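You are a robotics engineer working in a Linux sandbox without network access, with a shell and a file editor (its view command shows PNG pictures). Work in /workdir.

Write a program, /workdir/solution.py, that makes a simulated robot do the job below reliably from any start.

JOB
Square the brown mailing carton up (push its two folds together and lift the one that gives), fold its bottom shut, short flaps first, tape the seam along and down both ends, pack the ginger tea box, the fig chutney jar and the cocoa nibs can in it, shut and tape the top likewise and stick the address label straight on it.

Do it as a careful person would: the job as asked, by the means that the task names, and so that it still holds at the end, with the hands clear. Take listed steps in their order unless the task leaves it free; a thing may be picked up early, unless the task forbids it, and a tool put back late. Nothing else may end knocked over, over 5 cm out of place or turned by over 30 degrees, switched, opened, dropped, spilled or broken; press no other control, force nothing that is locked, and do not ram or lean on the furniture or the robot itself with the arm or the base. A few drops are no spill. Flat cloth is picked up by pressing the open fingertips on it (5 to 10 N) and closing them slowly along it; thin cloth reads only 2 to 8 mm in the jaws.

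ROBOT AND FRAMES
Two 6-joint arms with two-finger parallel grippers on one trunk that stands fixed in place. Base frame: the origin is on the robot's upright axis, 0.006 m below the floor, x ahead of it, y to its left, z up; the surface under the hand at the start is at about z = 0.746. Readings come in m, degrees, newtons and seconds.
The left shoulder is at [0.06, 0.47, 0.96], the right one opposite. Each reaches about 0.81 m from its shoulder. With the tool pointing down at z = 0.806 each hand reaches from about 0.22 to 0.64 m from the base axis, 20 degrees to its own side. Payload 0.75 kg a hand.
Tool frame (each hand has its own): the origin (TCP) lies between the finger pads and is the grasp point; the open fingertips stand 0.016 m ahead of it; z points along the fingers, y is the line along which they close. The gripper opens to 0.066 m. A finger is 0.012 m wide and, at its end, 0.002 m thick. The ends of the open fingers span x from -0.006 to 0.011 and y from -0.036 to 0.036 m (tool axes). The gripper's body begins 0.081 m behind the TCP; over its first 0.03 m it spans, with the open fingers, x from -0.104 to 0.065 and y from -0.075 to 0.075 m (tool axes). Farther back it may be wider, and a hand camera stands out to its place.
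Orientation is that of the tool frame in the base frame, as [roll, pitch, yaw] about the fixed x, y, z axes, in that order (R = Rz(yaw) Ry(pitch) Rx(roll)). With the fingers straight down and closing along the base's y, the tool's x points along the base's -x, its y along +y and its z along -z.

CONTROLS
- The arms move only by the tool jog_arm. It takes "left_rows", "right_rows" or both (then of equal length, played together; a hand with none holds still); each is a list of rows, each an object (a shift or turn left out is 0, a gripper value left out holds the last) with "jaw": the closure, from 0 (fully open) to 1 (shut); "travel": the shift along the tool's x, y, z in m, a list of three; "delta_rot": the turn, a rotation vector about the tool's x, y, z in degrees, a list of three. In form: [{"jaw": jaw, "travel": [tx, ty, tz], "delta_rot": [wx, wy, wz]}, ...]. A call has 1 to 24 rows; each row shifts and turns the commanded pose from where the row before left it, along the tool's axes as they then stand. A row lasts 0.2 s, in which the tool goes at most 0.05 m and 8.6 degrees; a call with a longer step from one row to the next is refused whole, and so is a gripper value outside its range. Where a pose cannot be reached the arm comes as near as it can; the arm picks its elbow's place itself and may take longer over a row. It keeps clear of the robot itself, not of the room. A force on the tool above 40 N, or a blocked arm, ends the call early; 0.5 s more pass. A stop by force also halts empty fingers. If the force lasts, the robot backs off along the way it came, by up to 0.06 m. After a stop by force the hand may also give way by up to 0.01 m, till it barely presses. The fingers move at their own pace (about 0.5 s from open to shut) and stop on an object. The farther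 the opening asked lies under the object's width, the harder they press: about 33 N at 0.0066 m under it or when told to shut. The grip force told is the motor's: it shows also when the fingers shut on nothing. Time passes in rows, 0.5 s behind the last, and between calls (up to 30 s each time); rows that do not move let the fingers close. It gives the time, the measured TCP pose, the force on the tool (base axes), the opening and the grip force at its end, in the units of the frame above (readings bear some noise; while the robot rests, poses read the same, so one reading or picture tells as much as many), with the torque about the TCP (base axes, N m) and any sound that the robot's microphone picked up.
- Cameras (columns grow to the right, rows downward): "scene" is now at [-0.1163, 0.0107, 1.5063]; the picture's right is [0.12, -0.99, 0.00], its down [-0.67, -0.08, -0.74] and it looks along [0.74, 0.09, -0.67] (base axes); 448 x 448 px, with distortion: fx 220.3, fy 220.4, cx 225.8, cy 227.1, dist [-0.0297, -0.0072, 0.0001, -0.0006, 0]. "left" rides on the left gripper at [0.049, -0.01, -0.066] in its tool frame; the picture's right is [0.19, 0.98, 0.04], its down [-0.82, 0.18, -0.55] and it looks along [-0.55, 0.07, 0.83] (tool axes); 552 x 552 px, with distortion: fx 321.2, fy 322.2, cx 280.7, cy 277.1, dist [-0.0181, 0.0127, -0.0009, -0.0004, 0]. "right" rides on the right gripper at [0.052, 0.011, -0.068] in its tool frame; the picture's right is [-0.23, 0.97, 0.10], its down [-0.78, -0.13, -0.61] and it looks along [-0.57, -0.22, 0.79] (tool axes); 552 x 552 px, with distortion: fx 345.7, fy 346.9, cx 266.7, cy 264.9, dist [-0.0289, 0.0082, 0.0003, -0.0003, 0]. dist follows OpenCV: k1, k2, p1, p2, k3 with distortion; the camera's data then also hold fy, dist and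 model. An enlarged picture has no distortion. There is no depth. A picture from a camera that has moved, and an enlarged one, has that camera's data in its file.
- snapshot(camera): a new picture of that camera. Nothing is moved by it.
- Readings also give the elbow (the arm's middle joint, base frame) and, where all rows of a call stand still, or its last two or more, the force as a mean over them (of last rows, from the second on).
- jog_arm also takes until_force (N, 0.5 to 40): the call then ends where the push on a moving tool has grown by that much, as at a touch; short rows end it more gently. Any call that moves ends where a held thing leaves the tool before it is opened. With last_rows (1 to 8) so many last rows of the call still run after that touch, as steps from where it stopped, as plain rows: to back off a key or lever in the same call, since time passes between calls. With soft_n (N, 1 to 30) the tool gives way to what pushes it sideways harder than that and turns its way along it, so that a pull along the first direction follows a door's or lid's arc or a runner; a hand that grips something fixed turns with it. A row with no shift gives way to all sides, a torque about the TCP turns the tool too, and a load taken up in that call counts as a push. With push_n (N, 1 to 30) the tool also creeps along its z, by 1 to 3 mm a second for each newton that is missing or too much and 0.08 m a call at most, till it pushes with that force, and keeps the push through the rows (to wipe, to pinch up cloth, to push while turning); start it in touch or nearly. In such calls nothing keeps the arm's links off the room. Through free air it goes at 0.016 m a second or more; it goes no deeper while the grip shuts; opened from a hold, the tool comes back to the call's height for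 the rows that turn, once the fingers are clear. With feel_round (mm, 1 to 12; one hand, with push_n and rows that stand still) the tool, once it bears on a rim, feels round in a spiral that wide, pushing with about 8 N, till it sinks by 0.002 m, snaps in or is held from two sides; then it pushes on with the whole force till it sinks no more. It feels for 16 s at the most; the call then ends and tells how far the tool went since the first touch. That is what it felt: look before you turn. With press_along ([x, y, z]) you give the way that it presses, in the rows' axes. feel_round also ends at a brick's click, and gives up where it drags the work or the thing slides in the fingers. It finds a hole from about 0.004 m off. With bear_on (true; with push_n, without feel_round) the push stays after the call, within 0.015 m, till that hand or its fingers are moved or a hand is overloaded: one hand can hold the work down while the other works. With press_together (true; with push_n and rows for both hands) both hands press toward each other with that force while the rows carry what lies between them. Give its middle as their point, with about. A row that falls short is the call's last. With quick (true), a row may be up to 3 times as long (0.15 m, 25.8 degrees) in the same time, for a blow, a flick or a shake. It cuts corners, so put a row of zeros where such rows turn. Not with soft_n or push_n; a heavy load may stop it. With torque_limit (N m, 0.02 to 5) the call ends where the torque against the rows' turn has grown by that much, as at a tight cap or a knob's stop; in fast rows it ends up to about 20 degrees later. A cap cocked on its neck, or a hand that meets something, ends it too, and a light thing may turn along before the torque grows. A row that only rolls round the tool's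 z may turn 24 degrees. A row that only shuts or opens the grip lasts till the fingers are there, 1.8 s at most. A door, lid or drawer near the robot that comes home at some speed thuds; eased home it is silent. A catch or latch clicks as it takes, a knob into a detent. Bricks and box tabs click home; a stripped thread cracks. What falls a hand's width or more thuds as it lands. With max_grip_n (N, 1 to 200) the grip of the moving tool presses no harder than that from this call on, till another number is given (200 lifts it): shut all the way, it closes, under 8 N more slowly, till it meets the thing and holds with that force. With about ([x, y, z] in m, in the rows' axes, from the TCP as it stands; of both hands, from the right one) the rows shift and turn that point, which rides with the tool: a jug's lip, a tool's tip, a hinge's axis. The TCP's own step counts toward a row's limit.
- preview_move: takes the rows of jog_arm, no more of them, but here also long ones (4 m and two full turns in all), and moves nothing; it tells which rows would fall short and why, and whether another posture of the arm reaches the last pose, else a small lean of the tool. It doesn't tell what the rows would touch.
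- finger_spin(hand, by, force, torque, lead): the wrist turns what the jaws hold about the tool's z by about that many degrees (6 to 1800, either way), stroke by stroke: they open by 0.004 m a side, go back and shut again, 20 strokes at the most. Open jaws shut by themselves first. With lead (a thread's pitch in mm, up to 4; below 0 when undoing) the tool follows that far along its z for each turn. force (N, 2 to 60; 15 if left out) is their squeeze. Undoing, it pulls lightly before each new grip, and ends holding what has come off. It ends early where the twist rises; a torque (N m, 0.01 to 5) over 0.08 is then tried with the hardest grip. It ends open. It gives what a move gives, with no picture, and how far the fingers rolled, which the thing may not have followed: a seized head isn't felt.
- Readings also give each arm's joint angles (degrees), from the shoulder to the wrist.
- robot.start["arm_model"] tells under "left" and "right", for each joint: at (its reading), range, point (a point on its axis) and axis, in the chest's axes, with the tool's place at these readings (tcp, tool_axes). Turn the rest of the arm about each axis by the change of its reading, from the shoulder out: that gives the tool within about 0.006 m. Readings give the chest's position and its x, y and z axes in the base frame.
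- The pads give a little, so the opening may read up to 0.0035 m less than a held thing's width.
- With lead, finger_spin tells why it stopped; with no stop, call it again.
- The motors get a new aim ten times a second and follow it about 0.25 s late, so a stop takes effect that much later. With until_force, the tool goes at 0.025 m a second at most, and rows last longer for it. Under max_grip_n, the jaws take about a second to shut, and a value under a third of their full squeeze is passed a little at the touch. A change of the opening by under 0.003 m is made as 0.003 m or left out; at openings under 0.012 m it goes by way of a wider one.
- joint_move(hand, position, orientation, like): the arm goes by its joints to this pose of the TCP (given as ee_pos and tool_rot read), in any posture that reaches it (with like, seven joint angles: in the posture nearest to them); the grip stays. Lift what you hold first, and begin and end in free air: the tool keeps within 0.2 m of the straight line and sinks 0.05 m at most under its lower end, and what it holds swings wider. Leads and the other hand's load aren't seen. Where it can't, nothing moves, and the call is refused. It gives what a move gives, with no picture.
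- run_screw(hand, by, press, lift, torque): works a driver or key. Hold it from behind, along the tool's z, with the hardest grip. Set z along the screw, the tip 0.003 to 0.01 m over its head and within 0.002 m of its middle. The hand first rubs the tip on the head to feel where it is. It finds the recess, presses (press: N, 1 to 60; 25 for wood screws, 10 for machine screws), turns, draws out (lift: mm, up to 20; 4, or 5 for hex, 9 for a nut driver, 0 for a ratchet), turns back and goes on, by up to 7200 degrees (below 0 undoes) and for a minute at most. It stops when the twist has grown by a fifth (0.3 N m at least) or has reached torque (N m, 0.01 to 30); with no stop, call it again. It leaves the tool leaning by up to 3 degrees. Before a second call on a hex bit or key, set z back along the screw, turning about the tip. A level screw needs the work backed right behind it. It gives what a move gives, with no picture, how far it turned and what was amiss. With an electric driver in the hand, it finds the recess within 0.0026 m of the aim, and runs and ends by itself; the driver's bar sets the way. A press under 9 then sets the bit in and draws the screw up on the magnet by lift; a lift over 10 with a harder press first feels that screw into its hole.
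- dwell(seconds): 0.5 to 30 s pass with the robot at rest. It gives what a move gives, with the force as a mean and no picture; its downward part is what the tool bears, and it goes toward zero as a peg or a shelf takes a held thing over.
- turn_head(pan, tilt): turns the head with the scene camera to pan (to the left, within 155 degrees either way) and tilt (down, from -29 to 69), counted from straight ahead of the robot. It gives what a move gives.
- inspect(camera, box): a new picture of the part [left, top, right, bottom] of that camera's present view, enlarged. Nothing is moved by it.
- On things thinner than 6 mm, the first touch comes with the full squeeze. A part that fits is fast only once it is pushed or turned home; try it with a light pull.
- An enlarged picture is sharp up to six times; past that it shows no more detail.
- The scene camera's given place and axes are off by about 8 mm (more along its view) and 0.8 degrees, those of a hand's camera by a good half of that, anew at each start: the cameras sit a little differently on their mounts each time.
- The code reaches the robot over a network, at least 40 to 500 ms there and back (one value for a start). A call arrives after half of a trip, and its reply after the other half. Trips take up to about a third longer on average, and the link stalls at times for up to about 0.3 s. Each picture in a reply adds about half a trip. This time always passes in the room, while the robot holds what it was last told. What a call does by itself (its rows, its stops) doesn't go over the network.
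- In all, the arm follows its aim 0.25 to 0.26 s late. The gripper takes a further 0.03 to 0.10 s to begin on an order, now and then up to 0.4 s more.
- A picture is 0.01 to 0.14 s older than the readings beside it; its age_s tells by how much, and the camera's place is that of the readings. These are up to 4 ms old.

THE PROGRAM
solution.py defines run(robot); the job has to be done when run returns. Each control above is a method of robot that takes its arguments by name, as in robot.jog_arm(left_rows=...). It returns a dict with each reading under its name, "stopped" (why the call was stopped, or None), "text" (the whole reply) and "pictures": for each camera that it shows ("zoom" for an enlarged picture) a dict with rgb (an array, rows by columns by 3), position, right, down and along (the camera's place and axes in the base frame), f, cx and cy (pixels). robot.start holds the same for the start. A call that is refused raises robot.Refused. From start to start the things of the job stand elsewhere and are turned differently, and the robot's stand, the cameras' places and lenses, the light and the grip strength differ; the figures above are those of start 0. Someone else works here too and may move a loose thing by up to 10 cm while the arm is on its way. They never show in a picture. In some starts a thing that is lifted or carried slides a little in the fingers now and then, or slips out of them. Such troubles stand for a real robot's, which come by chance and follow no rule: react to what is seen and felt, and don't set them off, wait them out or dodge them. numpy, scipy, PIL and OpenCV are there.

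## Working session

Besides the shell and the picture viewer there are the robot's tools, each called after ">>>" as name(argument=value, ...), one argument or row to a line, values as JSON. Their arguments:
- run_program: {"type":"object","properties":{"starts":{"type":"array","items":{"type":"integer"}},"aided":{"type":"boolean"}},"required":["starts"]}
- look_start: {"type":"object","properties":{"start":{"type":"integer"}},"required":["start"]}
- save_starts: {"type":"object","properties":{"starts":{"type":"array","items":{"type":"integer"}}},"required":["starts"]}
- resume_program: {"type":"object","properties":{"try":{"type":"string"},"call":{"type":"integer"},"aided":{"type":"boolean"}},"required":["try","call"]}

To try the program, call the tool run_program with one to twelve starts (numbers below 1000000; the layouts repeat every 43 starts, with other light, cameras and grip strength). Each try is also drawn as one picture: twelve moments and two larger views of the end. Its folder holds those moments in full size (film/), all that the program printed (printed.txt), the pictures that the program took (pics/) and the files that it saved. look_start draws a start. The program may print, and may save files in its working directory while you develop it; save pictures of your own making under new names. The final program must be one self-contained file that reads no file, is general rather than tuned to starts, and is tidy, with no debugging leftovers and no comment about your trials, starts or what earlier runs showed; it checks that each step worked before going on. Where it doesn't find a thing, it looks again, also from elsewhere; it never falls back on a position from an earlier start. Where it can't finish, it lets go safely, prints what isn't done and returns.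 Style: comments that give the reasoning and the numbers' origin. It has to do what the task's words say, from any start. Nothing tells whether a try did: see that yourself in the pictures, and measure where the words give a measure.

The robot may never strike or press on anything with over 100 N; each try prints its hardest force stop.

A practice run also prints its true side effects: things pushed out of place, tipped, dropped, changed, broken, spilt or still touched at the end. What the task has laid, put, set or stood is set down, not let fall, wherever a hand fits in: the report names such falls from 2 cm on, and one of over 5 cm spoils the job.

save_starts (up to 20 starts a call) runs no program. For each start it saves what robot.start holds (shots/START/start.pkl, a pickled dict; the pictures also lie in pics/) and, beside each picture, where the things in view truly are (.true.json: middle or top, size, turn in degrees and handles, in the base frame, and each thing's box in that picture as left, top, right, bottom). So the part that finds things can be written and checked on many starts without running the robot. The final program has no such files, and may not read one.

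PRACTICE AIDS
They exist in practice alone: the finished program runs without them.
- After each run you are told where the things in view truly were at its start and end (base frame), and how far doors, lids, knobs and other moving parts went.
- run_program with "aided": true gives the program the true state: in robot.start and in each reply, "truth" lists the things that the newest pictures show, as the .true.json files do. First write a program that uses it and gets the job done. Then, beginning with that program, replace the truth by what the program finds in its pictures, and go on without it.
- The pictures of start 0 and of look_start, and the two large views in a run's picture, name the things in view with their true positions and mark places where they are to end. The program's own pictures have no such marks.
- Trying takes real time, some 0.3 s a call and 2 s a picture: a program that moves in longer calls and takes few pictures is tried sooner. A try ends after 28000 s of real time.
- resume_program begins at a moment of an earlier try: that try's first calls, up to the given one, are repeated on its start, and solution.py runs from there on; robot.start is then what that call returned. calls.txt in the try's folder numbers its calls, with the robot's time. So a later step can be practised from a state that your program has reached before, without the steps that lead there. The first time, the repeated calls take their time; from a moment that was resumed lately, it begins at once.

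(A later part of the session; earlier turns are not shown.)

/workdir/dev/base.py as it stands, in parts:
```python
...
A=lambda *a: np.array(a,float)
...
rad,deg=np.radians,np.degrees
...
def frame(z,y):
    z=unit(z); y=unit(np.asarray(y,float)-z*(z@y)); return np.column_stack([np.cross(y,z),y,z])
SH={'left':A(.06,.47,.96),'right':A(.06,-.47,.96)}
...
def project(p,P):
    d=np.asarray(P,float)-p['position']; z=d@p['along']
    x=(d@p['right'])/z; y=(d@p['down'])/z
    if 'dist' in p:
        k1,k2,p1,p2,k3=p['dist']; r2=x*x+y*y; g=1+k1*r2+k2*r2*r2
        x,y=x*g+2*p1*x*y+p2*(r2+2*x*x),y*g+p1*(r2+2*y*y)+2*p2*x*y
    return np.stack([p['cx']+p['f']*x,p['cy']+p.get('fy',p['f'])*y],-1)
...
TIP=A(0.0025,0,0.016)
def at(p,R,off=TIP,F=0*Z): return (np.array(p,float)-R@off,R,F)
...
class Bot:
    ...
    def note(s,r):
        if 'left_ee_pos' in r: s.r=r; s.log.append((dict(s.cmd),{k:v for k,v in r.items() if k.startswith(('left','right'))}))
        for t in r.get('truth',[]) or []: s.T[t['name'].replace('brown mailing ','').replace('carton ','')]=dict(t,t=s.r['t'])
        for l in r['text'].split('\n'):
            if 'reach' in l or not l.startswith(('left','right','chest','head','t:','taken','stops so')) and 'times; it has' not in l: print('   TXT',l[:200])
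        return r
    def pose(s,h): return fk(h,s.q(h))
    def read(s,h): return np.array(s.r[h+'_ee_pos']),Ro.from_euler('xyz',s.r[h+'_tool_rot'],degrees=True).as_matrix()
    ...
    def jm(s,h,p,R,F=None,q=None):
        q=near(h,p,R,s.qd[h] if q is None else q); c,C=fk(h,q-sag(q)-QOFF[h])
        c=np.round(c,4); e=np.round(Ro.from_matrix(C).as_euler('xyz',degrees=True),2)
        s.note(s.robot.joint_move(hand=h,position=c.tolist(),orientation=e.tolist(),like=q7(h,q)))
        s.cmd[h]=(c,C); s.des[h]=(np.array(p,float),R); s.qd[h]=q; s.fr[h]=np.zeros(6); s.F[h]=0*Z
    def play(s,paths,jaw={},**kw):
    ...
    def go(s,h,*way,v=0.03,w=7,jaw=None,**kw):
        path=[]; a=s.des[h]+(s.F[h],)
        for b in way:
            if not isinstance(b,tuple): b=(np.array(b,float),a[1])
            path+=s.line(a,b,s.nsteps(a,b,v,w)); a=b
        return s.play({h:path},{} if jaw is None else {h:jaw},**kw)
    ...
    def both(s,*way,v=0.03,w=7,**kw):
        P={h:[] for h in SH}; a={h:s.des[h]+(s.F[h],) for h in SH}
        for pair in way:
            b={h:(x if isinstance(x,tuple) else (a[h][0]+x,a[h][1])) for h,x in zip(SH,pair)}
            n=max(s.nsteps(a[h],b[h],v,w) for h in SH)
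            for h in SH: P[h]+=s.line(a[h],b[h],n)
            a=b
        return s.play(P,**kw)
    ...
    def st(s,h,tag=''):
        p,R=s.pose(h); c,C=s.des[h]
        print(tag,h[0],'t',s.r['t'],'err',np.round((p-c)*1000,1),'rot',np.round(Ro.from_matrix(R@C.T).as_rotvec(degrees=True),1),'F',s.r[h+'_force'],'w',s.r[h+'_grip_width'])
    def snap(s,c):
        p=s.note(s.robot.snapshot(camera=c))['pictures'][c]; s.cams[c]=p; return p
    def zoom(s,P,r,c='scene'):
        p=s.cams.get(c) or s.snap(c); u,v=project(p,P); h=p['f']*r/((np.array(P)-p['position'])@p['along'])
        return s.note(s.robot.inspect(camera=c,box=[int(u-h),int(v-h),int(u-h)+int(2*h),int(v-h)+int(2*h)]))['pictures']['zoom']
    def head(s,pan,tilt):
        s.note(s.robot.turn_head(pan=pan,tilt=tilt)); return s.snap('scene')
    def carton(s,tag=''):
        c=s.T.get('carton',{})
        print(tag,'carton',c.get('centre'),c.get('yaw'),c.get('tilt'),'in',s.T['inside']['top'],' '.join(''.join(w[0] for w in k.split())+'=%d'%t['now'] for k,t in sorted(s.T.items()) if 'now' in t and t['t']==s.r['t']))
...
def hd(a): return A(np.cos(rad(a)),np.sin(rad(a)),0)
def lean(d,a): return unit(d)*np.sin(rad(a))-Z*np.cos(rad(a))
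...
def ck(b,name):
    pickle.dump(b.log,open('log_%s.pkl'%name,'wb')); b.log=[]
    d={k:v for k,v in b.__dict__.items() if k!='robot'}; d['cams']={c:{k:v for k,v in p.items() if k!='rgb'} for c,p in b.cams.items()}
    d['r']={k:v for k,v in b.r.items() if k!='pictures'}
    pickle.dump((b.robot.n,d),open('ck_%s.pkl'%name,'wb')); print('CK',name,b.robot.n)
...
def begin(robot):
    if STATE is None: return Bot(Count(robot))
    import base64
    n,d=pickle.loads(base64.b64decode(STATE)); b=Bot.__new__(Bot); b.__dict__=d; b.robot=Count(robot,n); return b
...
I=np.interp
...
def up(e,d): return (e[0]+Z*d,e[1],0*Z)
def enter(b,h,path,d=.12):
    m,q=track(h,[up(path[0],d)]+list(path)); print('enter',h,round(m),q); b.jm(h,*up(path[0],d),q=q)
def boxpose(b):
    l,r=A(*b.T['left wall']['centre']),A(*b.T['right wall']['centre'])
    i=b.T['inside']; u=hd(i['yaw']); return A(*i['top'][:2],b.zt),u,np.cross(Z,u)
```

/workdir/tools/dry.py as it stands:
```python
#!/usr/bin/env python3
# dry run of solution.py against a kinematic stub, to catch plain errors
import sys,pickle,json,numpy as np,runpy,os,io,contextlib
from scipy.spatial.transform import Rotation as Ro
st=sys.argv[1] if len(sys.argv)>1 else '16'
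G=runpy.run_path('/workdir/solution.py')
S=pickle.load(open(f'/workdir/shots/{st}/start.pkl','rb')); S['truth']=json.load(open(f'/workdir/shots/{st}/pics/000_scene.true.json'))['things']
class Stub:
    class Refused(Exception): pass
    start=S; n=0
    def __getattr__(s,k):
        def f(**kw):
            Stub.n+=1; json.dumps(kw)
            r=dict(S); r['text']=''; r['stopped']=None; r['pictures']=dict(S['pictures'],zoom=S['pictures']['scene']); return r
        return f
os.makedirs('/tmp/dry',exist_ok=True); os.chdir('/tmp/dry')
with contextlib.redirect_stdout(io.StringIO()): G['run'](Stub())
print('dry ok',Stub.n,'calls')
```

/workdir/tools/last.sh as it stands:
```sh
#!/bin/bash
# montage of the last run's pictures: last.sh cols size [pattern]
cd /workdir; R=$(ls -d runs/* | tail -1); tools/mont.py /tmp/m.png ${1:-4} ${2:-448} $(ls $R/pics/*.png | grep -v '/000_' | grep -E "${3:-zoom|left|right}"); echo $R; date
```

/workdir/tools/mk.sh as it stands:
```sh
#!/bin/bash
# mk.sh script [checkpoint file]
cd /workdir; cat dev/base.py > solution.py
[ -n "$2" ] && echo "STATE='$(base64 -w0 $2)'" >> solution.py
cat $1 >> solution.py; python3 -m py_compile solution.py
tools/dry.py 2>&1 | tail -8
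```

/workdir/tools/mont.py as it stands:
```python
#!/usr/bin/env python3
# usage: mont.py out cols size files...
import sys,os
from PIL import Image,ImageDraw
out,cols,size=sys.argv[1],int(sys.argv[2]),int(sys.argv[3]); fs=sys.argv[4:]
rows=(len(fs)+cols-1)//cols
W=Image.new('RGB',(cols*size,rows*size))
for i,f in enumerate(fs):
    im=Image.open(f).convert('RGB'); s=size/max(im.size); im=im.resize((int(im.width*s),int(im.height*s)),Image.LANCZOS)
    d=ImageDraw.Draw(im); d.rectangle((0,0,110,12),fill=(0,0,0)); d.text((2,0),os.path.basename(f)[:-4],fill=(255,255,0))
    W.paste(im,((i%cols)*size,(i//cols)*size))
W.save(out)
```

View /tmp/m.png

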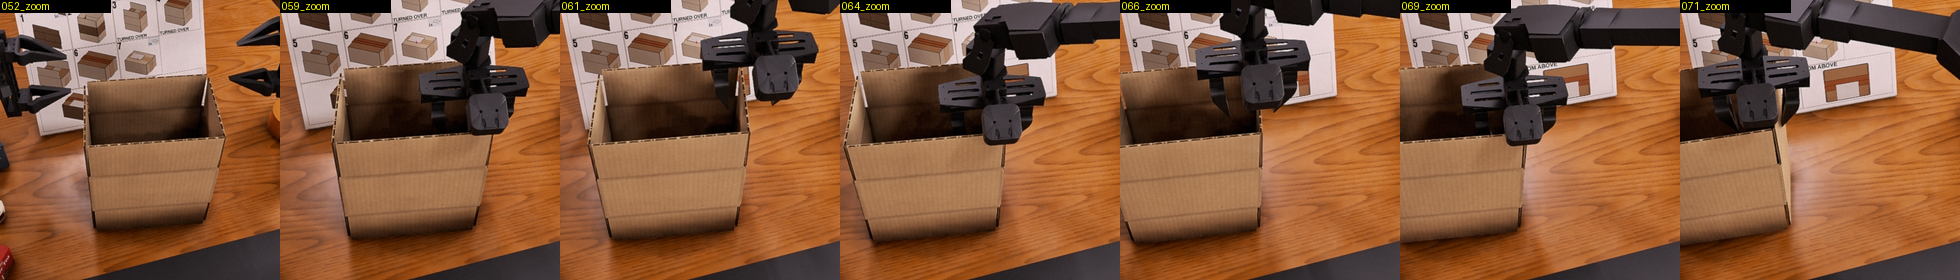

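```bash
cd /workdir; cat > dev/e10.py <<'E'
CORN=[A(x,y,.016) for x in(-.003,.009) for y in(-.002,.002)]
def touch(p,n,R,F=0*Z):
    """shut tip centred at p, just touching the plane through p with outward normal n"""
    d=min((R@(c-TIP))@n for c in CORN); return at(p-n*d,R,TIP,F)
def run(robot):
    b=begin(robot); zt=b.zt
    M,u,v=boxpose(b); M0=M.copy()
    def look(tag): b.zoom(M0+Z*.17,.22); b.carton(tag)
    b.play({h:[b.des[h]] for h in SH},{h:1 for h in SH})
    H=.1255+.047
    def arc(s,a,R,gap=0):
        d=s*u; w=lambda a: Z*np.cos(rad(a))+d*np.sin(rad(a))
        return touch(M-d*.1104+Z*H+w(a)*I(a,[0,45,90,135],[.055,.055,.04,.035])+w(a-90)*(.0035+gap),w(a-90),R)
    pair=lambda a,gap=0: tuple(arc(s,a,frame(lean(s*u,50),s*v),gap) for s in(1,-1))
    for i,h in enumerate(SH): enter(b,h,[pair(0,.015)[i],pair(90)[i]],.03)
    b.both(pair(0,.015))
    b.both(*[pair(a) for a in range(0,31,5)]); look('30')
    b.both(*[pair(a) for a in range(30,91,5)]); look('90')
    b.both(*[pair(a) for a in range(90,20,-10)]); look(' rel')
    b.both(*[pair(a) for a in range(30,91,10)]); b.note(b.robot.dwell(seconds=15)); look('90 wait')
    b.both(*[pair(a) for a in range(90,20,-10)]); look(' rel')
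    b.both(*[pair(a) for a in range(30,111,10)]); look('110')
    b.both(*[pair(a) for a in range(110,20,-10)]); look(' rel')
    b.both((-u*.12+Z*.05,Z*.08))
    ck(b,'short0')
    R=frame(-Z,u); M,u,v=boxpose(b)
    enter(b,'right',[arc(-1,45,R),arc(1,135,R)],.09)
    for s,a1 in((-1,125),(1,140)):
        b.go('right',up(arc(s,45,R),.06),*[arc(s,a,R) for a in range(45,a1+1,5)]); look('at%d'%a1); b.st('right')
        b.go('right',*[arc(s,a,R) for a in range(a1,44,-5)],up(arc(s,45,R),.06)); look(' rel')
    ck(b,'short')
E
tools/mk.sh dev/e10.py runs/019_start16/ck_stood.pkl
```

```text
    return s.play({h:path},{} if jaw is None else {h:jaw},**kw)
           ~~~~~~^^^^^^^^^^^^^^^^^^^^^^^^^^^^^^^^^^^^^^^^^^^^^^
  File "/workdir/solution.py", line 93, in play
    q=near(h,*s.des[h],s.qd[h]); s.fr[h]=np.clip(s.fr[h]+5*(q-s.qd[h]),-FRIC,FRIC); s.qd[h]=q
  File "/workdir/solution.py", line 61, in near
    if not S: raise RuntimeError('no ik %s %s %s'%(h,p,R[:,2]))
              ^^^^^^^^^^^^^^^^^^^^^^^^^^^^^^^^^^^^^^^^^^^^^^^^^
RuntimeError: no ik right [ 0.4079 -0.0499  1.0279] [ 0.  0. -1.]
```

>>> resume_program(
  try="019_start16",
  call=37,
  aided=true,
)

```text
start 16: the program ran to its end; ended at 147 s after 30 calls; force stops 0; side effects: none; picture: runs/021_start16/film.png
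truly, at the start (base frame, m): brown mailing carton middle [0.44, -0.133, 0.739], turned -101.0 degrees; ginger tea box middle [0.271, 0.129, 0.766], turned -34.0 degrees; brown mailing carton inside top [0.396, -0.124, 0.815], turned -101.0 degrees; fig chutney jar middle [0.41, 0.119, 0.77], turned -80.0 degrees; cocoa nibs can middle [0.339, 0.207, 0.77], turned -114.0 degrees; address label middle [0.537, 0.135, 0.812], turned -70.0 degrees; brown mailing carton front bottom flap middle [0.352, -0.116, 0.739], turned to 0.0 degrees (shut 90.0, open 0.0); brown mailing carton back bottom flap middle [0.324, -0.263, 0.748], turned to 0.0 degrees (shut 90.0, open 0.0); brown mailing carton back wall middle [0.412, -0.28, 0.748], turned to 178.0 degrees (shut 90.0, open 0.0); brown mailing carton left bottom flap middle [0.363, -0.082, 0.745], turned to 0.0 degrees (shut 90.0, open 0.0); brown mailing carton left wall middle [0.446, -0.098, 0.745], turned to 2.0 degrees (shut 90.0, open 0.0); brown mailing carton front top flap middle [0.527, -0.149, 0.739], turned to 0.0 degrees (shut 90.0, open 0.0); brown mailing carton back top flap middle [0.499, -0.296, 0.748], turned to 0.0 degrees (shut 90.0, open 0.0); brown mailing carton left top flap middle [0.53, -0.114, 0.745], turned to 0.0 degrees (shut 90.0, open 0.0); label feeder middle [0.561, 0.144, 0.774], turned -70.0 degrees; carton leaflet middle [0.695, -0.222, 0.87], turned -92.0 degrees
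truly, at the end (base frame, m): brown mailing carton middle [0.298, -0.186, 0.863], turned -102.0 degrees; ginger tea box middle [0.271, 0.129, 0.766], turned -34.0 degrees; brown mailing carton inside top [0.373, -0.202, 0.908], turned -102.0 degrees; fig chutney jar middle [0.41, 0.119, 0.77], turned -80.0 degrees; cocoa nibs can middle [0.339, 0.207, 0.77], turned -114.0 degrees; address label middle [0.537, 0.135, 0.812], turned -70.0 degrees; brown mailing carton left bottom flap middle [0.387, -0.131, 0.923], turned to 71.0 degrees (shut 90.0, open 0.0); brown mailing carton front bottom flap middle [0.297, -0.186, 0.952], turned to -1.0 degrees (shut 90.0, open 0.0); brown mailing carton back bottom flap middle [0.447, -0.226, 0.952], turned to -1.5 degrees (shut 90.0, open 0.0); brown mailing carton left wall middle [0.396, -0.096, 0.863], turned to 87.4 degrees (shut 90.0, open 0.0); brown mailing carton right bottom flap middle [0.356, -0.283, 0.929], turned to 60.1 degrees (shut 90.0, open 0.0); brown mailing carton back wall middle [0.446, -0.225, 0.863], turned to 92.6 degrees (shut 90.0, open 0.0); brown mailing carton left top flap middle [0.396, -0.096, 0.778], turned to 0.0 degrees (shut 90.0, open 0.0); brown mailing carton right wall middle [0.348, -0.315, 0.863], turned to 87.4 degrees (shut 90.0, open 0.0); brown mailing carton front top flap middle [0.298, -0.186, 0.775], turned to 0.6 degrees (shut 90.0, open 0.0); brown mailing carton right top flap middle [0.348, -0.315, 0.778], turned to -0.0 degrees (shut 90.0, open 0.0)
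truly, parts that move: brown mailing carton front bottom flap turns from 90 (shut) to 0 (open) degrees: 0 at the start, -1 to 0.1 on the way, -1 at the end; brown mailing carton back bottom flap turns from 90 (shut) to 0 (open) degrees: 0 at the start, -2.5 to 0 on the way, -1.5 at the end; brown mailing carton back wall turns from 90 (shut) to 0 (open) degrees: 178 at the start, 91.5 to 178 on the way, 92.6 at the end; brown mailing carton left bottom flap turns from 90 (shut) to 0 (open) degrees: 0 at the start, 0 to 130.9 on the way, 71 at the end; brown mailing carton left wall turns from 90 (shut) to 0 (open) degrees: 2 at the start, 2 to 88.5 on the way, 87.4 at the end; brown mailing carton front top flap turns from 90 (shut) to 0 (open) degrees: 0 at the start, 0 to 2.2 on the way, 0.6 at the end; brown mailing carton back top flap turns from 90 (shut) to 0 (open) degrees: 0 at the start, 0 to 0 on the way, 0 at the end; brown mailing carton left top flap turns from 90 (shut) to 0 (open) degrees: 0 at the start, 0 to 0 on the way, 0 at the end
enter left 20 [-45.5979  37.3454  57.8486 -46.3865  60.569   70.262 ]
enter right 44 [  -4.1698  -13.6775  129.4405   54.6621   68.8117 -106.4551]
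30 carton [0.298, -0.18, 0.863] -101.0 90 in [0.374, -0.195, 0.908] bbf=0 bw=92 fbf=0 ftf=0 lbf=25 ltf=0 lw=87 rbf=29 rtf=0 rw=87
90 carton [0.298, -0.178, 0.863] -101.0 90 in [0.373, -0.192, 0.908] bbf=0 bw=92 fbf=0 ftf=2 lbf=71 ltf=0 lw=87 rbf=79 rtf=0 rw=87
 rel carton [0.297, -0.179, 0.863] -101.0 90 in [0.372, -0.193, 0.908] bbf=0 bw=93 fbf=0 ftf=1 lbf=36 ltf=0 lw=86 rbf=40 rtf=0 rw=86
90 wait carton [0.299, -0.18, 0.863] -101.0 90 in [0.374, -0.195, 0.908] bbf=-2 bw=92 fbf=-1 ftf=0 lbf=72 ltf=0 lw=87 rbf=80 rtf=0 rw=87
 rel carton [0.299, -0.181, 0.863] -101.0 90 in [0.374, -0.196, 0.908] bbf=-1 bw=92 fbf=-1 ftf=0 lbf=41 ltf=0 lw=87 rbf=47 rtf=0 rw=87
110 carton [0.299, -0.182, 0.863] -101.0 90 in [0.374, -0.197, 0.908] bbf=-1 bw=92 fbf=-1 ftf=0 lbf=87 ltf=0 lw=87 rbf=103 rtf=0 rw=87
 rel carton [0.298, -0.184, 0.863] -101.0 90 in [0.373, -0.199, 0.908] bbf=-1 bw=93 fbf=-1 ftf=0 lbf=46 ltf=0 lw=86 rbf=54 rtf=0 rw=86
CK short0 57
enter right 34 [  33.7407   -0.6388   91.1955    0.       89.4433 -135.2593]
at125 carton [0.297, -0.192, 0.866] -102.0 90 in [0.372, -0.209, 0.91] bbf=-1 bw=92 fbf=-1 ftf=0 lbf=46 ltf=0 lw=87 rbf=110 rtf=0 rw=87
 r t 129.1 err [2.  2.2 1.7] rot [ 0.2 -0.3 -0. ] F [1.7, 4.2, 7.4] w 0.0
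 rel carton [0.297, -0.188, 0.863] -102.0 90 in [0.372, -0.204, 0.908] bbf=-1 bw=92 fbf=-1 ftf=0 lbf=46 ltf=0 lw=87 rbf=60 rtf=0 rw=87
at140 carton [0.299, -0.179, 0.87] -102.0 90 in [0.375, -0.193, 0.915] bbf=-1 bw=92 fbf=-1 ftf=0 lbf=130 ltf=0 lw=87 rbf=60 rtf=0 rw=87
 r t 141.1 err [2.3 1.  7.1] rot [ 0.5 -0.8  0.1] F [-9.1, -10.8, 4.2] w 0.0
 rel carton [0.298, -0.186, 0.863] -102.0 90 in [0.373, -0.202, 0.908] bbf=-1 bw=92 fbf=-1 ftf=0 lbf=71 ltf=0 lw=87 rbf=60 rtf=0 rw=87
CK short 67
```

```bash
cd /workdir; tools/last.sh 6 320
```

```text
runs/021_start16
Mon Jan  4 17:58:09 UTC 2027
```

View /tmp/m.png

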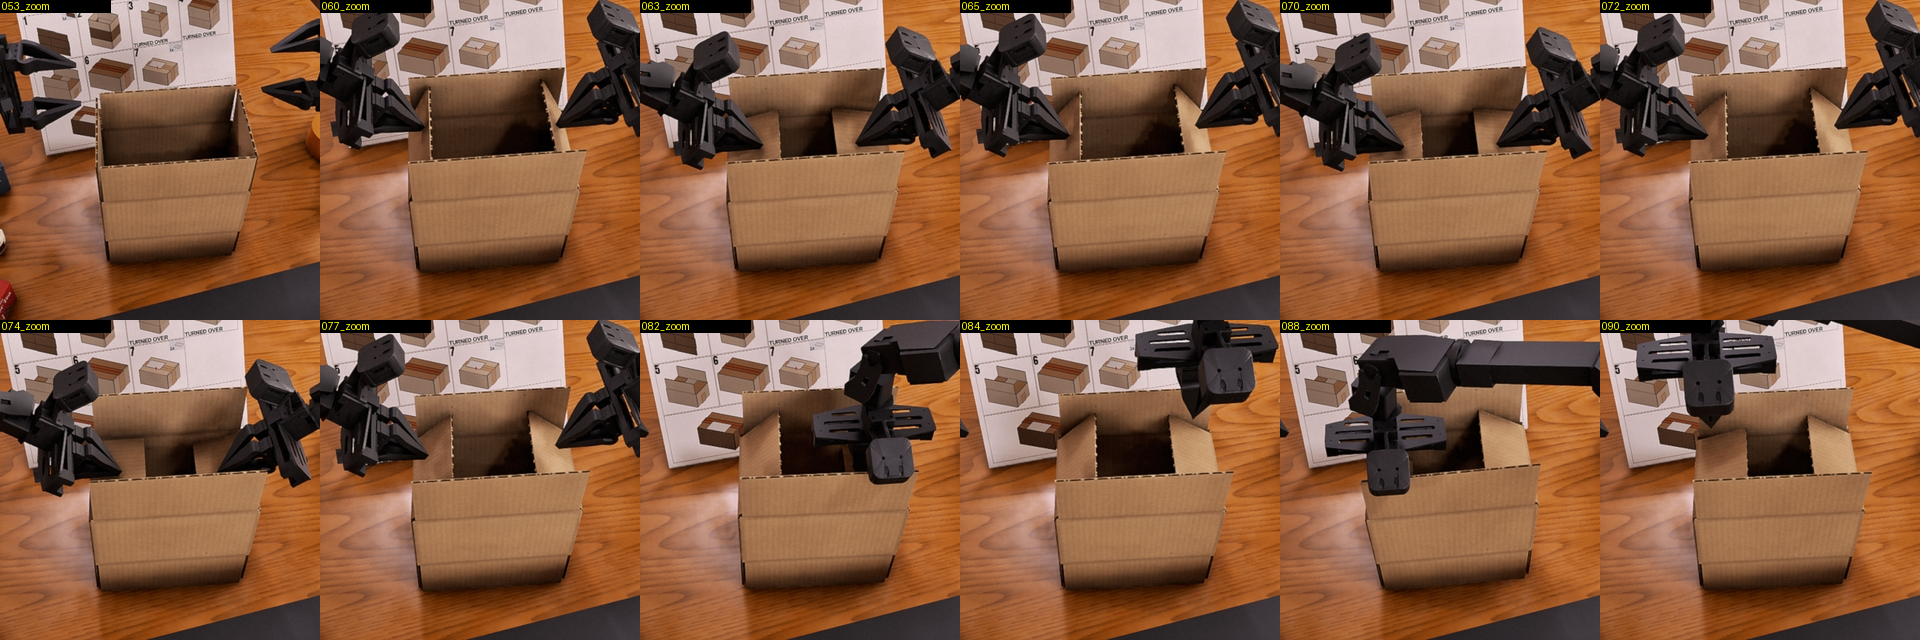

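```bash
cd /workdir; cat >> dev/base.py <<'E'
CORN=[A(x,y,.016) for x in(-.003,.009) for y in(-.002,.002)]
def touch(p,n,R,F=0*Z):
    """shut tip centred at p, just touching the plane through p with outward normal n"""
    d=min((R@(c-TIP))@n for c in CORN); return at(p-n*d,R,TIP,F)
E
cat > dev/e11.py <<'E'
def run(robot):
    b=begin(robot); zt=b.zt
    M,u,v=boxpose(b); M0=M.copy()
    def look(tag): b.zoom(M0+Z*.17,.22); b.carton(tag)
    b.play({h:[b.des[h]] for h in SH},{h:1 for h in SH})
    H=.1255+.047
    def arc(s,a,R,gap=0):
        d=s*u; w=lambda a: Z*np.cos(rad(a))+d*np.sin(rad(a))
        return touch(M-d*.1104+Z*H+w(a)*I(a,[0,45,90,135],[.055,.055,.048,.035])+w(a-90)*(.0035+gap),w(a-90),R,w(a+90)*2*(gap==0))
    pair=lambda a,gap=0: tuple(arc(s,a,frame(lean(s*u,53),s*v),gap) for s in(1,-1))
    for i,h in enumerate(SH): enter(b,h,[pair(0,.015)[i],pair(90)[i]],.03)
    b.both(pair(0,.015))
    b.both(*[pair(a) for a in range(0,31,5)])
    for n in (0,1,2,4):
        b.both(*[pair(a) for a in range(30,96,5)]); b.st('left'); b.st('right')
        for i in range(n): b.note(b.robot.dwell(seconds=30))
        look('held %d'%n)
        b.both(*[pair(a) for a in range(90,20,-10)]); look(' rel')
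    b.note(b.robot.dwell(seconds=30)); look(' wait')
E
tools/mk.sh dev/e11.py runs/019_start16/ck_stood.pkl
```

```text
dry ok 30 calls
```

>>> resume_program(
  try="019_start16",
  call=37,
  aided=true,
)

```text
start 16: the program ran to its end; ended at 360 s after 30 calls; force stops 0; side effects: none; picture: runs/022_start16/film.png
truly, at the start (base frame, m): brown mailing carton middle [0.44, -0.133, 0.739], turned -101.0 degrees; ginger tea box middle [0.271, 0.129, 0.766], turned -34.0 degrees; brown mailing carton inside top [0.396, -0.124, 0.815], turned -101.0 degrees; fig chutney jar middle [0.41, 0.119, 0.77], turned -80.0 degrees; cocoa nibs can middle [0.339, 0.207, 0.77], turned -114.0 degrees; address label middle [0.537, 0.135, 0.812], turned -70.0 degrees; brown mailing carton front bottom flap middle [0.352, -0.116, 0.739], turned to 0.0 degrees (shut 90.0, open 0.0); brown mailing carton back bottom flap middle [0.324, -0.263, 0.748], turned to 0.0 degrees (shut 90.0, open 0.0); brown mailing carton back wall middle [0.412, -0.28, 0.748], turned to 178.0 degrees (shut 90.0, open 0.0); brown mailing carton left bottom flap middle [0.363, -0.082, 0.745], turned to 0.0 degrees (shut 90.0, open 0.0); brown mailing carton left wall middle [0.446, -0.098, 0.745], turned to 2.0 degrees (shut 90.0, open 0.0); brown mailing carton front top flap middle [0.527, -0.149, 0.739], turned to 0.0 degrees (shut 90.0, open 0.0); brown mailing carton back top flap middle [0.499, -0.296, 0.748], turned to 0.0 degrees (shut 90.0, open 0.0); brown mailing carton left top flap middle [0.53, -0.114, 0.745], turned to 0.0 degrees (shut 90.0, open 0.0); label feeder middle [0.561, 0.144, 0.774], turned -70.0 degrees; carton leaflet middle [0.695, -0.222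, 0.87], turned -92.0 degrees
truly, at the end (base frame, m): brown mailing carton middle [0.299, -0.179, 0.863], turned -101.0 degrees; ginger tea box middle [0.271, 0.129, 0.766], turned -34.0 degrees; brown mailing carton inside top [0.375, -0.195, 0.908], turned -101.0 degrees; fig chutney jar middle [0.41, 0.119, 0.77], turned -80.0 degrees; cocoa nibs can middle [0.339, 0.207, 0.77], turned -114.0 degrees; address label middle [0.537, 0.135, 0.812], turned -70.0 degrees; brown mailing carton left bottom flap middle [0.389, -0.118, 0.932], turned to 54.2 degrees (shut 90.0, open 0.0); brown mailing carton right bottom flap middle [0.359, -0.276, 0.931], turned to 56.2 degrees (shut 90.0, open 0.0); brown mailing carton left wall middle [0.396, -0.088, 0.863], turned to 87.6 degrees (shut 90.0, open 0.0); brown mailing carton right wall middle [0.352, -0.307, 0.863], turned to 87.6 degrees (shut 90.0, open 0.0); brown mailing carton front bottom flap middle [0.299, -0.179, 0.952], turned to 0.0 degrees (shut 90.0, open 0.0); brown mailing carton back bottom flap middle [0.449, -0.216, 0.952], turned to -0.4 degrees (shut 90.0, open 0.0); brown mailing carton back wall middle [0.449, -0.216, 0.863], turned to 92.4 degrees (shut 90.0, open 0.0); brown mailing carton left top flap middle [0.396, -0.088, 0.778], turned to 0.0 degrees (shut 90.0, open 0.0); brown mailing carton right top flap middle [0.352, -0.307, 0.778], turned to -0.0 degrees (shut 90.0, open 0.0); brown mailing carton front top flap middle [0.3, -0.18, 0.775], turned to 0.9 degrees (shut 90.0, open 0.0)
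truly, parts that move: brown mailing carton front bottom flap turns from 90 (shut) to 0 (open) degrees: 0 at the start, 0 to 0.1 on the way, 0 at the end; brown mailing carton back bottom flap turns from 90 (shut) to 0 (open) degrees: 0 at the start, -0.4 to 0 on the way, -0.4 at the end; brown mailing carton back wall turns from 90 (shut) to 0 (open) degrees: 178 at the start, 91.5 to 178 on the way, 92.4 at the end; brown mailing carton left bottom flap turns from 90 (shut) to 0 (open) degrees: 0 at the start, 0 to 91.7 on the way, 54.2 at the end; brown mailing carton left wall turns from 90 (shut) to 0 (open) degrees: 2 at the start, 2 to 88.5 on the way, 87.6 at the end; brown mailing carton front top flap turns from 90 (shut) to 0 (open) degrees: 0 at the start, 0 to 2.2 on the way, 0.9 at the end; brown mailing carton back top flap turns from 90 (shut) to 0 (open) degrees: 0 at the start, 0 to 0 on the way, 0 at the end; brown mailing carton left top flap turns from 90 (shut) to 0 (open) degrees: 0 at the start, 0 to 0 on the way, 0 at the end
enter left 19 [-44.9762  36.614   60.8229 -50.8604  58.6371  74.3655]
enter right 43 [  -5.7029  -12.9749  130.6402   57.9033   69.8349 -110.0356]
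 l t 90.6 err [ 1.1 -0.5  4.3] rot [-0.5 -0.3 -0.1] F [3.1, -2.1, 7.4] w 0.0
 r t 90.6 err [2.5 0.5 0.4] rot [ 0.  -0.1 -0.1] F [2.3, 0.8, 8.5] w 0.0
held 0 carton [0.297, -0.178, 0.863] -101.0 90 in [0.372, -0.193, 0.908] bbf=0 bw=92 fbf=0 ftf=2 lbf=88 ltf=0 lw=87 rbf=93 rtf=0 rw=87
 rel carton [0.296, -0.178, 0.863] -101.0 90 in [0.372, -0.192, 0.908] bbf=0 bw=92 fbf=0 ftf=2 lbf=45 ltf=0 lw=87 rbf=47 rtf=0 rw=87
 l t 97.2 err [-1.3 -1.   1.1] rot [-0.3 -0.1 -0.1] F [3.1, -3.7, 6.5] w 0.0
 r t 97.2 err [ 2.1 -0.1  0.5] rot [-0.1  0.  -0.1] F [2.9, 0.8, 8.1] w 0.0
held 1 carton [0.298, -0.179, 0.863] -101.0 90 in [0.373, -0.194, 0.908] bbf=0 bw=92 fbf=0 ftf=1 lbf=91 ltf=0 lw=87 rbf=93 rtf=0 rw=87
 rel carton [0.298, -0.178, 0.863] -101.0 90 in [0.373, -0.193, 0.908] bbf=0 bw=92 fbf=0 ftf=1 lbf=54 ltf=0 lw=87 rbf=55 rtf=0 rw=87
 l t 134.2 err [-1.8 -0.9  2.9] rot [-0.4 -0.2 -0.4] F [2.7, -2.4, 5.5] w 0.0
 r t 134.2 err [ 2.4  0.  -0.5] rot [ 0.  -0.1 -0.1] F [3.4, 2.0, 7.1] w 0.0
held 2 carton [0.299, -0.179, 0.863] -101.0 90 in [0.374, -0.194, 0.908] bbf=0 bw=92 fbf=0 ftf=0 lbf=90 ltf=0 lw=87 rbf=94 rtf=0 rw=87
 rel carton [0.299, -0.179, 0.863] -101.0 90 in [0.374, -0.194, 0.908] bbf=0 bw=92 fbf=0 ftf=0 lbf=54 ltf=0 lw=87 rbf=56 rtf=0 rw=87
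 l t 202.2 err [-0.3 -1.2  2.8] rot [-0.5 -0.1 -0.2] F [2.1, -3.3, 7.1] w 0.0
 r t 202.2 err [ 1.5  0.1 -0.8] rot [ 0.1 -0.  -0. ] F [2.2, 1.9, 7.6] w 0.0
held 4 carton [0.3, -0.18, 0.863] -101.0 90 in [0.375, -0.195, 0.908] bbf=0 bw=92 fbf=0 ftf=0 lbf=91 ltf=0 lw=87 rbf=94 rtf=0 rw=87
 rel carton [0.299, -0.179, 0.863] -101.0 90 in [0.375, -0.195, 0.908] bbf=0 bw=92 fbf=0 ftf=0 lbf=54 ltf=0 lw=87 rbf=56 rtf=0 rw=87
 wait carton [0.299, -0.179, 0.863] -101.0 90 in [0.375, -0.195, 0.908] bbf=0 bw=92 fbf=0 ftf=0 lbf=54 ltf=0 lw=87 rbf=56 rtf=0 rw=87
```

```bash
cd /workdir; tools/last.sh 6 320
```

```text
runs/022_start16
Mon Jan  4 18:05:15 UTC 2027
```

```bash
cd /workdir; cat >> dev/base.py <<'E'
def true_cam(b,h,p):
    """picture's camera moved from the read tool pose to the true one"""
    p0,R0=b.read(h); p1,R1=b.pose(h); D=R1@R0.T; p=dict(p)
    p['position']=p1+D@(np.array(p['position'])-p0)
    for k in('right','down','along'): p[k]=D@p[k]
    return p
E
cat > dev/e12.py <<'E'
def run(robot):
    b=begin(robot); zt=b.zt=.737
    b.head(-15,52)
    G=A(.431,-.574,zt); gx=hd(-35); gy=hd(55)
    c=robot.start['pictures']['right']; p0,R0=b.read('right')
    cp=R0.T@(np.array(c['position'])-p0); cR=R0.T@np.column_stack([c['right'],c['down'],c['along']])
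    out=[]
    for tgt,d,dist,dn in [(G+gx*.1,-Z,.2,gx),(G-gx*.07,-Z,.2,gx),(G,-Z,.33,gx),(G+gx*.06+Z*.03,lean(gy,55),.24,-Z),(G-gx*.07+Z*.03,lean(gy,55),.24,-Z),(G-gx*.1+Z*.03,lean(gx,35),.22,gx),(G+gx*.06+Z*.03,lean(-gy,55),.24,-Z)]:
        R=frame(d,dn)@cR.T; p=tgt-d*dist-R@cp
        try: b.jm('right',p,R)
        except Exception as e: print(e); continue
        out.append(true_cam(b,'right',b.snap('right')))
    print([t for k,t in b.T.items() if 'gun' in k or 'tape' in k])
    pickle.dump(out,open('gun.pkl','wb'))
E
tools/mk.sh dev/e12.py
```

```text
dry ok 14 calls
```

>>> run_program(
  starts=[16],
  aided=true,
)

```text
start 16: the program ran to its end; ended at 16 s after 14 calls; force stops 0; side effects: none; picture: runs/023_start16/film.png
truly, at the start (base frame, m): brown mailing carton middle [0.44, -0.133, 0.739], turned -101.0 degrees; ginger tea box middle [0.271, 0.129, 0.766], turned -34.0 degrees; brown mailing carton inside top [0.396, -0.124, 0.815], turned -101.0 degrees; fig chutney jar middle [0.41, 0.119, 0.77], turned -80.0 degrees; cocoa nibs can middle [0.339, 0.207, 0.77], turned -114.0 degrees; address label middle [0.537, 0.135, 0.812], turned -70.0 degrees; brown mailing carton front bottom flap middle [0.352, -0.116, 0.739], turned to 0.0 degrees (shut 90.0, open 0.0); brown mailing carton back bottom flap middle [0.324, -0.263, 0.748], turned to 0.0 degrees (shut 90.0, open 0.0); brown mailing carton back wall middle [0.412, -0.28, 0.748], turned to 178.0 degrees (shut 90.0, open 0.0); brown mailing carton left bottom flap middle [0.363, -0.082, 0.745], turned to 0.0 degrees (shut 90.0, open 0.0); brown mailing carton left wall middle [0.446, -0.098, 0.745], turned to 2.0 degrees (shut 90.0, open 0.0); brown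 mailing carton front top flap middle [0.527, -0.149, 0.739], turned to 0.0 degrees (shut 90.0, open 0.0); brown mailing carton back top flap middle [0.499, -0.296, 0.748], turned to 0.0 degrees (shut 90.0, open 0.0); brown mailing carton left top flap middle [0.53, -0.114, 0.745], turned to 0.0 degrees (shut 90.0, open 0.0); label feeder middle [0.561, 0.144, 0.774], turned -70.0 degrees; carton leaflet middle [0.695, -0.222, 0.87], turned -92.0 degrees
truly, at the end (base frame, m): brown mailing carton middle [0.44, -0.133, 0.739], turned -101.0 degrees; ginger tea box middle [0.271, 0.129, 0.766], turned -34.0 degrees; brown mailing carton inside top [0.396, -0.124, 0.815], turned -101.0 degrees; fig chutney jar middle [0.41, 0.119, 0.77], turned -80.0 degrees; cocoa nibs can middle [0.339, 0.207, 0.77], turned -114.0 degrees; address label middle [0.537, 0.135, 0.812], turned -70.0 degrees; brown mailing carton right bottom flap middle [0.322, -0.298, 0.741], turned to -0.0 degrees (shut 90.0, open 0.0); red tape gun middle [0.431, -0.574, 0.766], turned -35.0 degrees; brown mailing carton right wall middle [0.405, -0.315, 0.741], turned to 2.0 degrees (shut 90.0, open 0.0); brown mailing carton back bottom flap middle [0.324, -0.263, 0.748], turned to 0.0 degrees (shut 90.0, open 0.0); brown mailing carton back wall middle [0.412, -0.28, 0.748], turned to 178.0 degrees (shut 90.0, open 0.0); brown mailing carton back top flap middle [0.499, -0.296, 0.748], turned to 0.0 degrees (shut 90.0, open 0.0); label feeder middle [0.561, 0.144, 0.774], turned -70.0 degrees; brown mailing carton front bottom flap middle [0.352, -0.116, 0.739], turned to 0.0 degrees (shut 90.0, open 0.0); brown mailing carton left bottom flap middle [0.363, -0.082, 0.745], turned to 0.0 degrees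 (shut 90.0, open 0.0); brown mailing carton left wall middle [0.446, -0.098, 0.745], turned to 2.0 degrees (shut 90.0, open 0.0)
truly, parts that move: brown mailing carton front bottom flap turns from 90 (shut) to 0 (open) degrees: 0 at the start, 0 to 0 on the way, 0 at the end; brown mailing carton back bottom flap turns from 90 (shut) to 0 (open) degrees: 0 at the start, 0 to 0 on the way, 0 at the end; brown mailing carton back wall turns from 90 (shut) to 0 (open) degrees: 178 at the start, 178 to 178 on the way, 178 at the end; brown mailing carton left bottom flap turns from 90 (shut) to 0 (open) degrees: 0 at the start, 0 to 0 on the way, 0 at the end; brown mailing carton left wall turns from 90 (shut) to 0 (open) degrees: 2 at the start, 2 to 2 on the way, 2 at the end; brown mailing carton front top flap turns from 90 (shut) to 0 (open) degrees: 0 at the start, 0 to 0 on the way, 0 at the end; brown mailing carton back top flap turns from 90 (shut) to 0 (open) degrees: 0 at the start, 0 to 0 on the way, 0 at the end; brown mailing carton left top flap turns from 90 (shut) to 0 (open) degrees: 0 at the start, 0 to 0 on the way, 0 at the end
no ik right [ 0.5577 -0.5041  0.8537] [-0.5794 -0.8145  0.0288]
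[{'name': 'red tape gun', 'centre': [0.431, -0.574, 0.766], 'size': [0.307, 0.125, 0.058], 'yaw': -35.0, 'tilt': 0, 'foot_top_z': [0.737, 0.795], 'handles': [[0.344, -0.535, 0.766]], 't': 15.6}]
```

```bash
cd /workdir; tools/last.sh 4 490; cat dev/calib_off.py
```

```text
runs/023_start16
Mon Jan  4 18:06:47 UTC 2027
exec(open('/workdir/dev/base.py').read())
from scipy.optimize import least_squares
import sys
RES=.001; X0,Y0=.85,.4; NX,NY=720,1300
def grid(z):
    return np.stack([*np.meshgrid(X0-RES*np.arange(NX),Y0-RES*np.arange(NY),indexing='ij'),np.full((NX,NY),z)],-1)
def ortho(p,z):
    G=grid(z); uv=project(p,G).astype(np.float32)
    d=G-p['position']; dep=d@p['along']; L=np.linalg.norm(d,axis=-1)
    H,W=p['rgb'].shape[:2]
    ok=(dep>.55*L)&(uv[...,0]>1)&(uv[...,0]<W-2)&(uv[...,1]>1)&(uv[...,1]<H-2)&(L*L/p['f']/abs(d[...,2])<.003)
    im=cv2.remap(p['rgb'],uv[...,0],uv[...,1],cv2.INTER_LINEAR); im[~ok]=0
    return im,ok
def rays(p,uv):
    K=np.array([[p['f'],0,p['cx']],[0,p.get('fy',p['f']),p['cy']],[0,0,1]])
    n=cv2.undistortPoints(np.asarray(uv,float).reshape(-1,1,2),K,np.array(p.get('dist',np.zeros(5)))).reshape(-1,2)
    return n[:,:1]*p['right']+n[:,1:]*p['down']+p['along']
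def tex(im,ok):
    g=np.log(im.astype(np.float32).mean(2)+10)
    ok=cv2.erode((ok&(im.max(2)>60)).astype(np.uint8),np.ones((9,9))).astype(np.float32)
    bl=lambda a,s: cv2.GaussianBlur(a*ok,(0,0),s)/(cv2.GaussianBlur(ok,(0,0),s)+1e-4)
    d=bl(g,1.)-bl(g,4); d/=np.sqrt(bl(d*d,8))+.003
    return d*ok,ok
def moved(p,x):
    R=Ro.from_rotvec(x[3:]).as_matrix(); q=dict(p,position=p['position']+x[:3])
    for k in ('right','down','along'): q[k]=R@p[k]
    return q
if __name__=='__main__':
    D=pickle.load(open('runs/009_start16/cal.pkl','rb'))
    out=[]
    for i in [1,4,9,12,35,40]:
        im,ok=ortho(D[i][1],.737); t,_=tex(im,ok)
        out.append(np.hstack([im,np.repeat(np.clip(128+60*t,0,255).astype(np.uint8)[...,None],3,2)]))
    cv2.imwrite('/tmp/m.png',cv2.resize(np.vstack(out[:4]),None,fx=.55,fy=.55,interpolation=cv2.INTER_AREA)[...,::-1])
```

View /tmp/m.png

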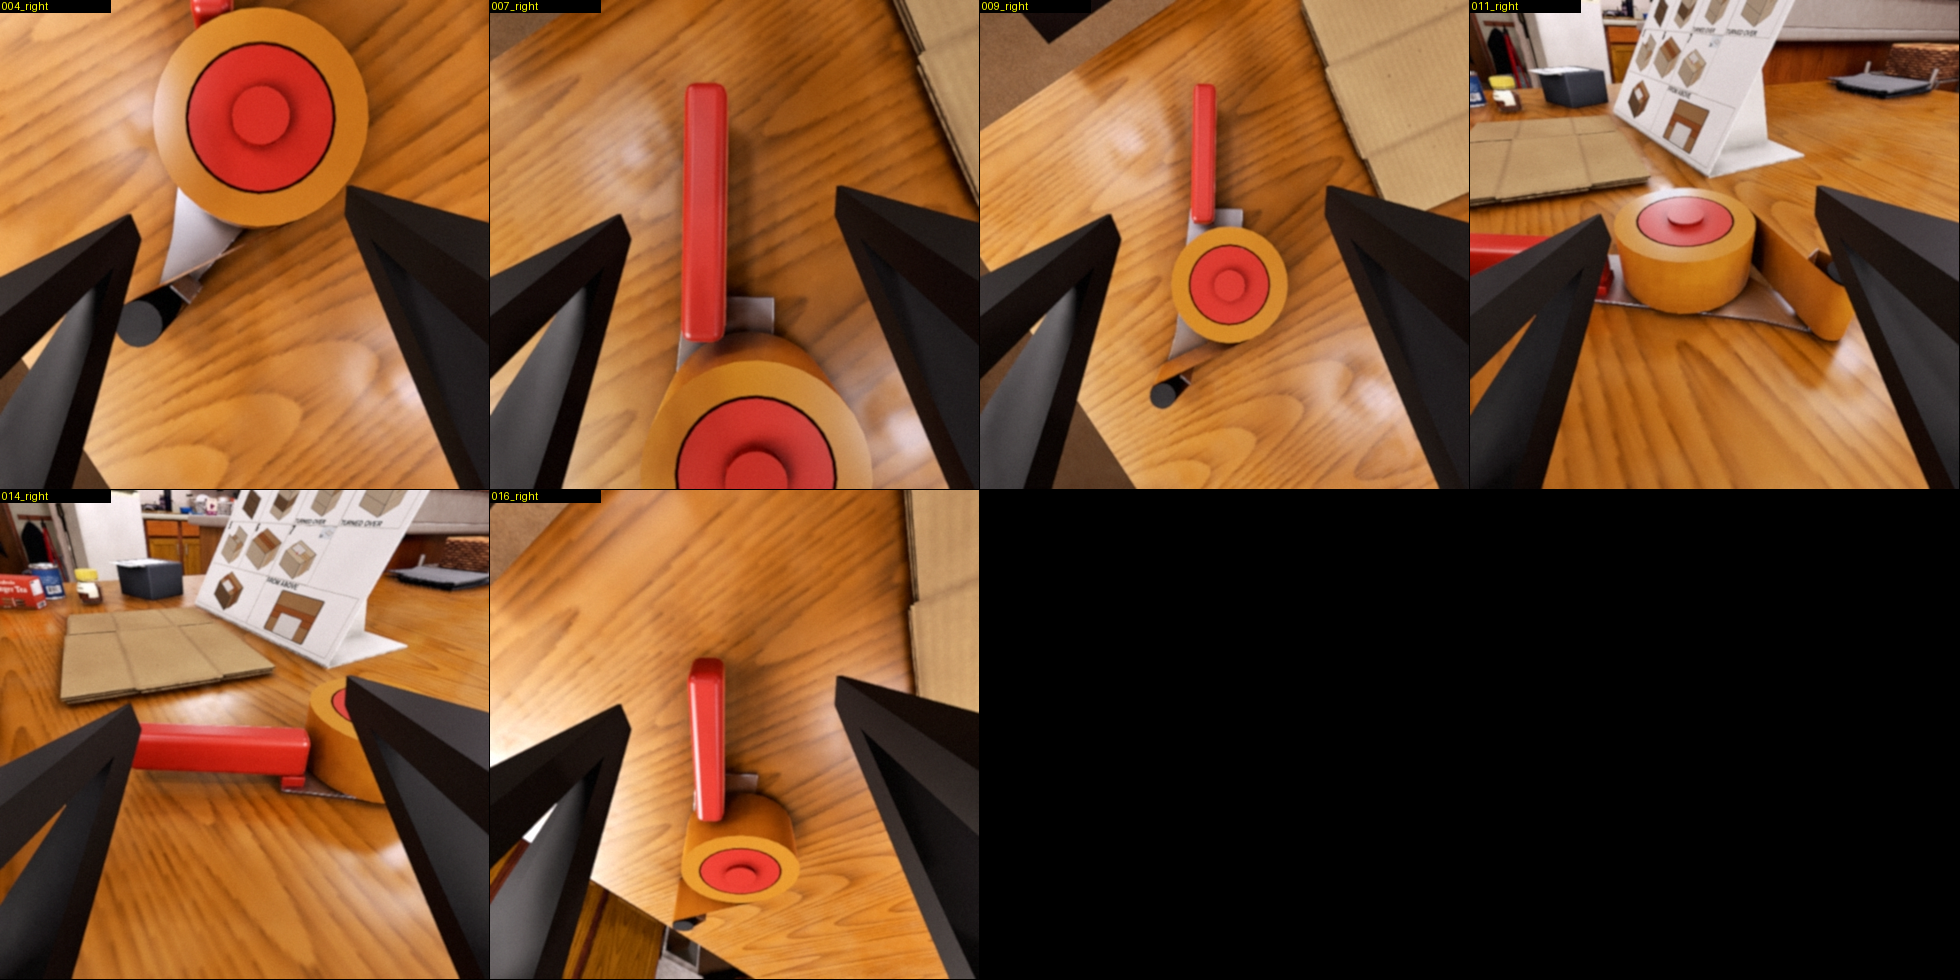

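```bash
cd /workdir; cat > /tmp/g.py <<'E'
exec(open('/workdir/dev/base.py').read())
D=pickle.load(open('runs/023_start16/gun.pkl','rb'))
G=A(.431,-.574,.737); gx=hd(-35); gy=hd(55)
out=[]
k=2800
for i,h in[(0,.054),(0,.003),(2,.054),(1,.042),(2,.003),(2,.042)]:
    jj,ii=np.meshgrid(np.arange(int(.34*k)),np.arange(int(.17*k)))
    P=G+(jj/k-.17)[...,None]*gx+(.085-ii/k)[...,None]*gy+Z*h
    uv=project(D[i],P).astype(np.float32); im=cv2.remap(D[i]['rgb'],uv[...,0],uv[...,1],cv2.INTER_CUBIC)[...,::-1].copy()
    for x in range(-160,161,10):
        for y in range(-80,81,10): cv2.circle(im,(round((x/1000+.17)*k),round((.085-y/1000)*k)),2 if x%50==0 and y%50==0 else 0,(255,255,0),-1)
    out.append(im)
cv2.imwrite('/tmp/m.png',np.vstack([np.hstack(out[i:i+2]) for i in(0,2,4)]))
E
python3 /tmp/g.py; grep -h -A12 'tape gun' shots/*/pics/*.true.json | tr -d ' \n' | grep -o 'redtapegun[^}]*' | cut -c1-200 | head -20
```

```text
redtapegun","centre":[0.358,-0.644,0.771],"size":[0.307,0.125,0.058],"yaw":-59.0,"tilt":0,"foot_top_z":[0.742,0.8],"handles":[[0.295,-0.573,0.771]]
redtapegun","centre":[0.358,-0.644,0.771],"size":[0.307,0.125,0.058],"yaw":-59.0,"tilt":0,"foot_top_z":[0.742,0.8],"handles":[[0.295,-0.573,0.771]],"box":[-16,103,98,313]
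redtapegun","centre":[0.358,-0.644,0.771],"size":[0.307,0.125,0.058],"yaw":-59.0,"tilt":0,"foot_top_z":[0.742,0.8],"handles":[[0.295,-0.573,0.771]],"box":[279,186,311,226]
redtapegun","centre":[0.469,-0.569,0.761],"size":[0.307,0.125,0.058],"yaw":-49.0,"tilt":0,"foot_top_z":[0.732,0.79],"handles":[[0.395,-0.509,0.761]]
redtapegun","centre":[0.469,-0.569,0.761],"size":[0.307,0.125,0.058],"yaw":-49.0,"tilt":0,"foot_top_z":[0.732,0.79],"handles":[[0.395,-0.509,0.761]],"box":[94,32,267,290]
redtapegun","centre":[0.469,-0.569,0.761],"size":[0.307,0.125,0.058],"yaw":-49.0,"tilt":0,"foot_top_z":[0.732,0.79],"handles":[[0.395,-0.509,0.761]],"box":[312,129,360,182]
redtapegun","centre":[0.334,-0.728,0.762],"size":[0.307,0.125,0.058],"yaw":-10.0,"tilt":0,"foot_top_z":[0.733,0.791],"handles":[[0.239,-0.728,0.762]]
redtapegun","centre":[0.334,-0.728,0.762],"size":[0.307,0.125,0.058],"yaw":-10.0,"tilt":0,"foot_top_z":[0.733,0.791],"handles":[[0.239,-0.728,0.762]],"box":[-27,88,24,215]
redtapegun","centre":[0.334,-0.728,0.762],"size":[0.307,0.125,0.058],"yaw":-10.0,"tilt":0,"foot_top_z":[0.733,0.791],"handles":[[0.239,-0.728,0.762]],"box":[309,173,356,230]
redtapegun","centre":[0.235,-0.655,0.776],"size":[0.307,0.125,0.058],"yaw":-14.0,"tilt":0,"foot_top_z":[0.747,0.805],"handles":[[0.14,-0.649,0.776]]
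redtapegun","centre":[0.235,-0.655,0.776],"size":[0.307,0.125,0.058],"yaw":-14.0,"tilt":0,"foot_top_z":[0.747,0.805],"handles":[[0.14,-0.649,0.776]],"box":[-8,42,96,248]
redtapegun","centre":[0.235,-0.655,0.776],"size":[0.307,0.125,0.058],"yaw":-14.0,"tilt":0,"foot_top_z":[0.747,0.805],"handles":[[0.14,-0.649,0.776]],"box":[290,164,329,216]
```

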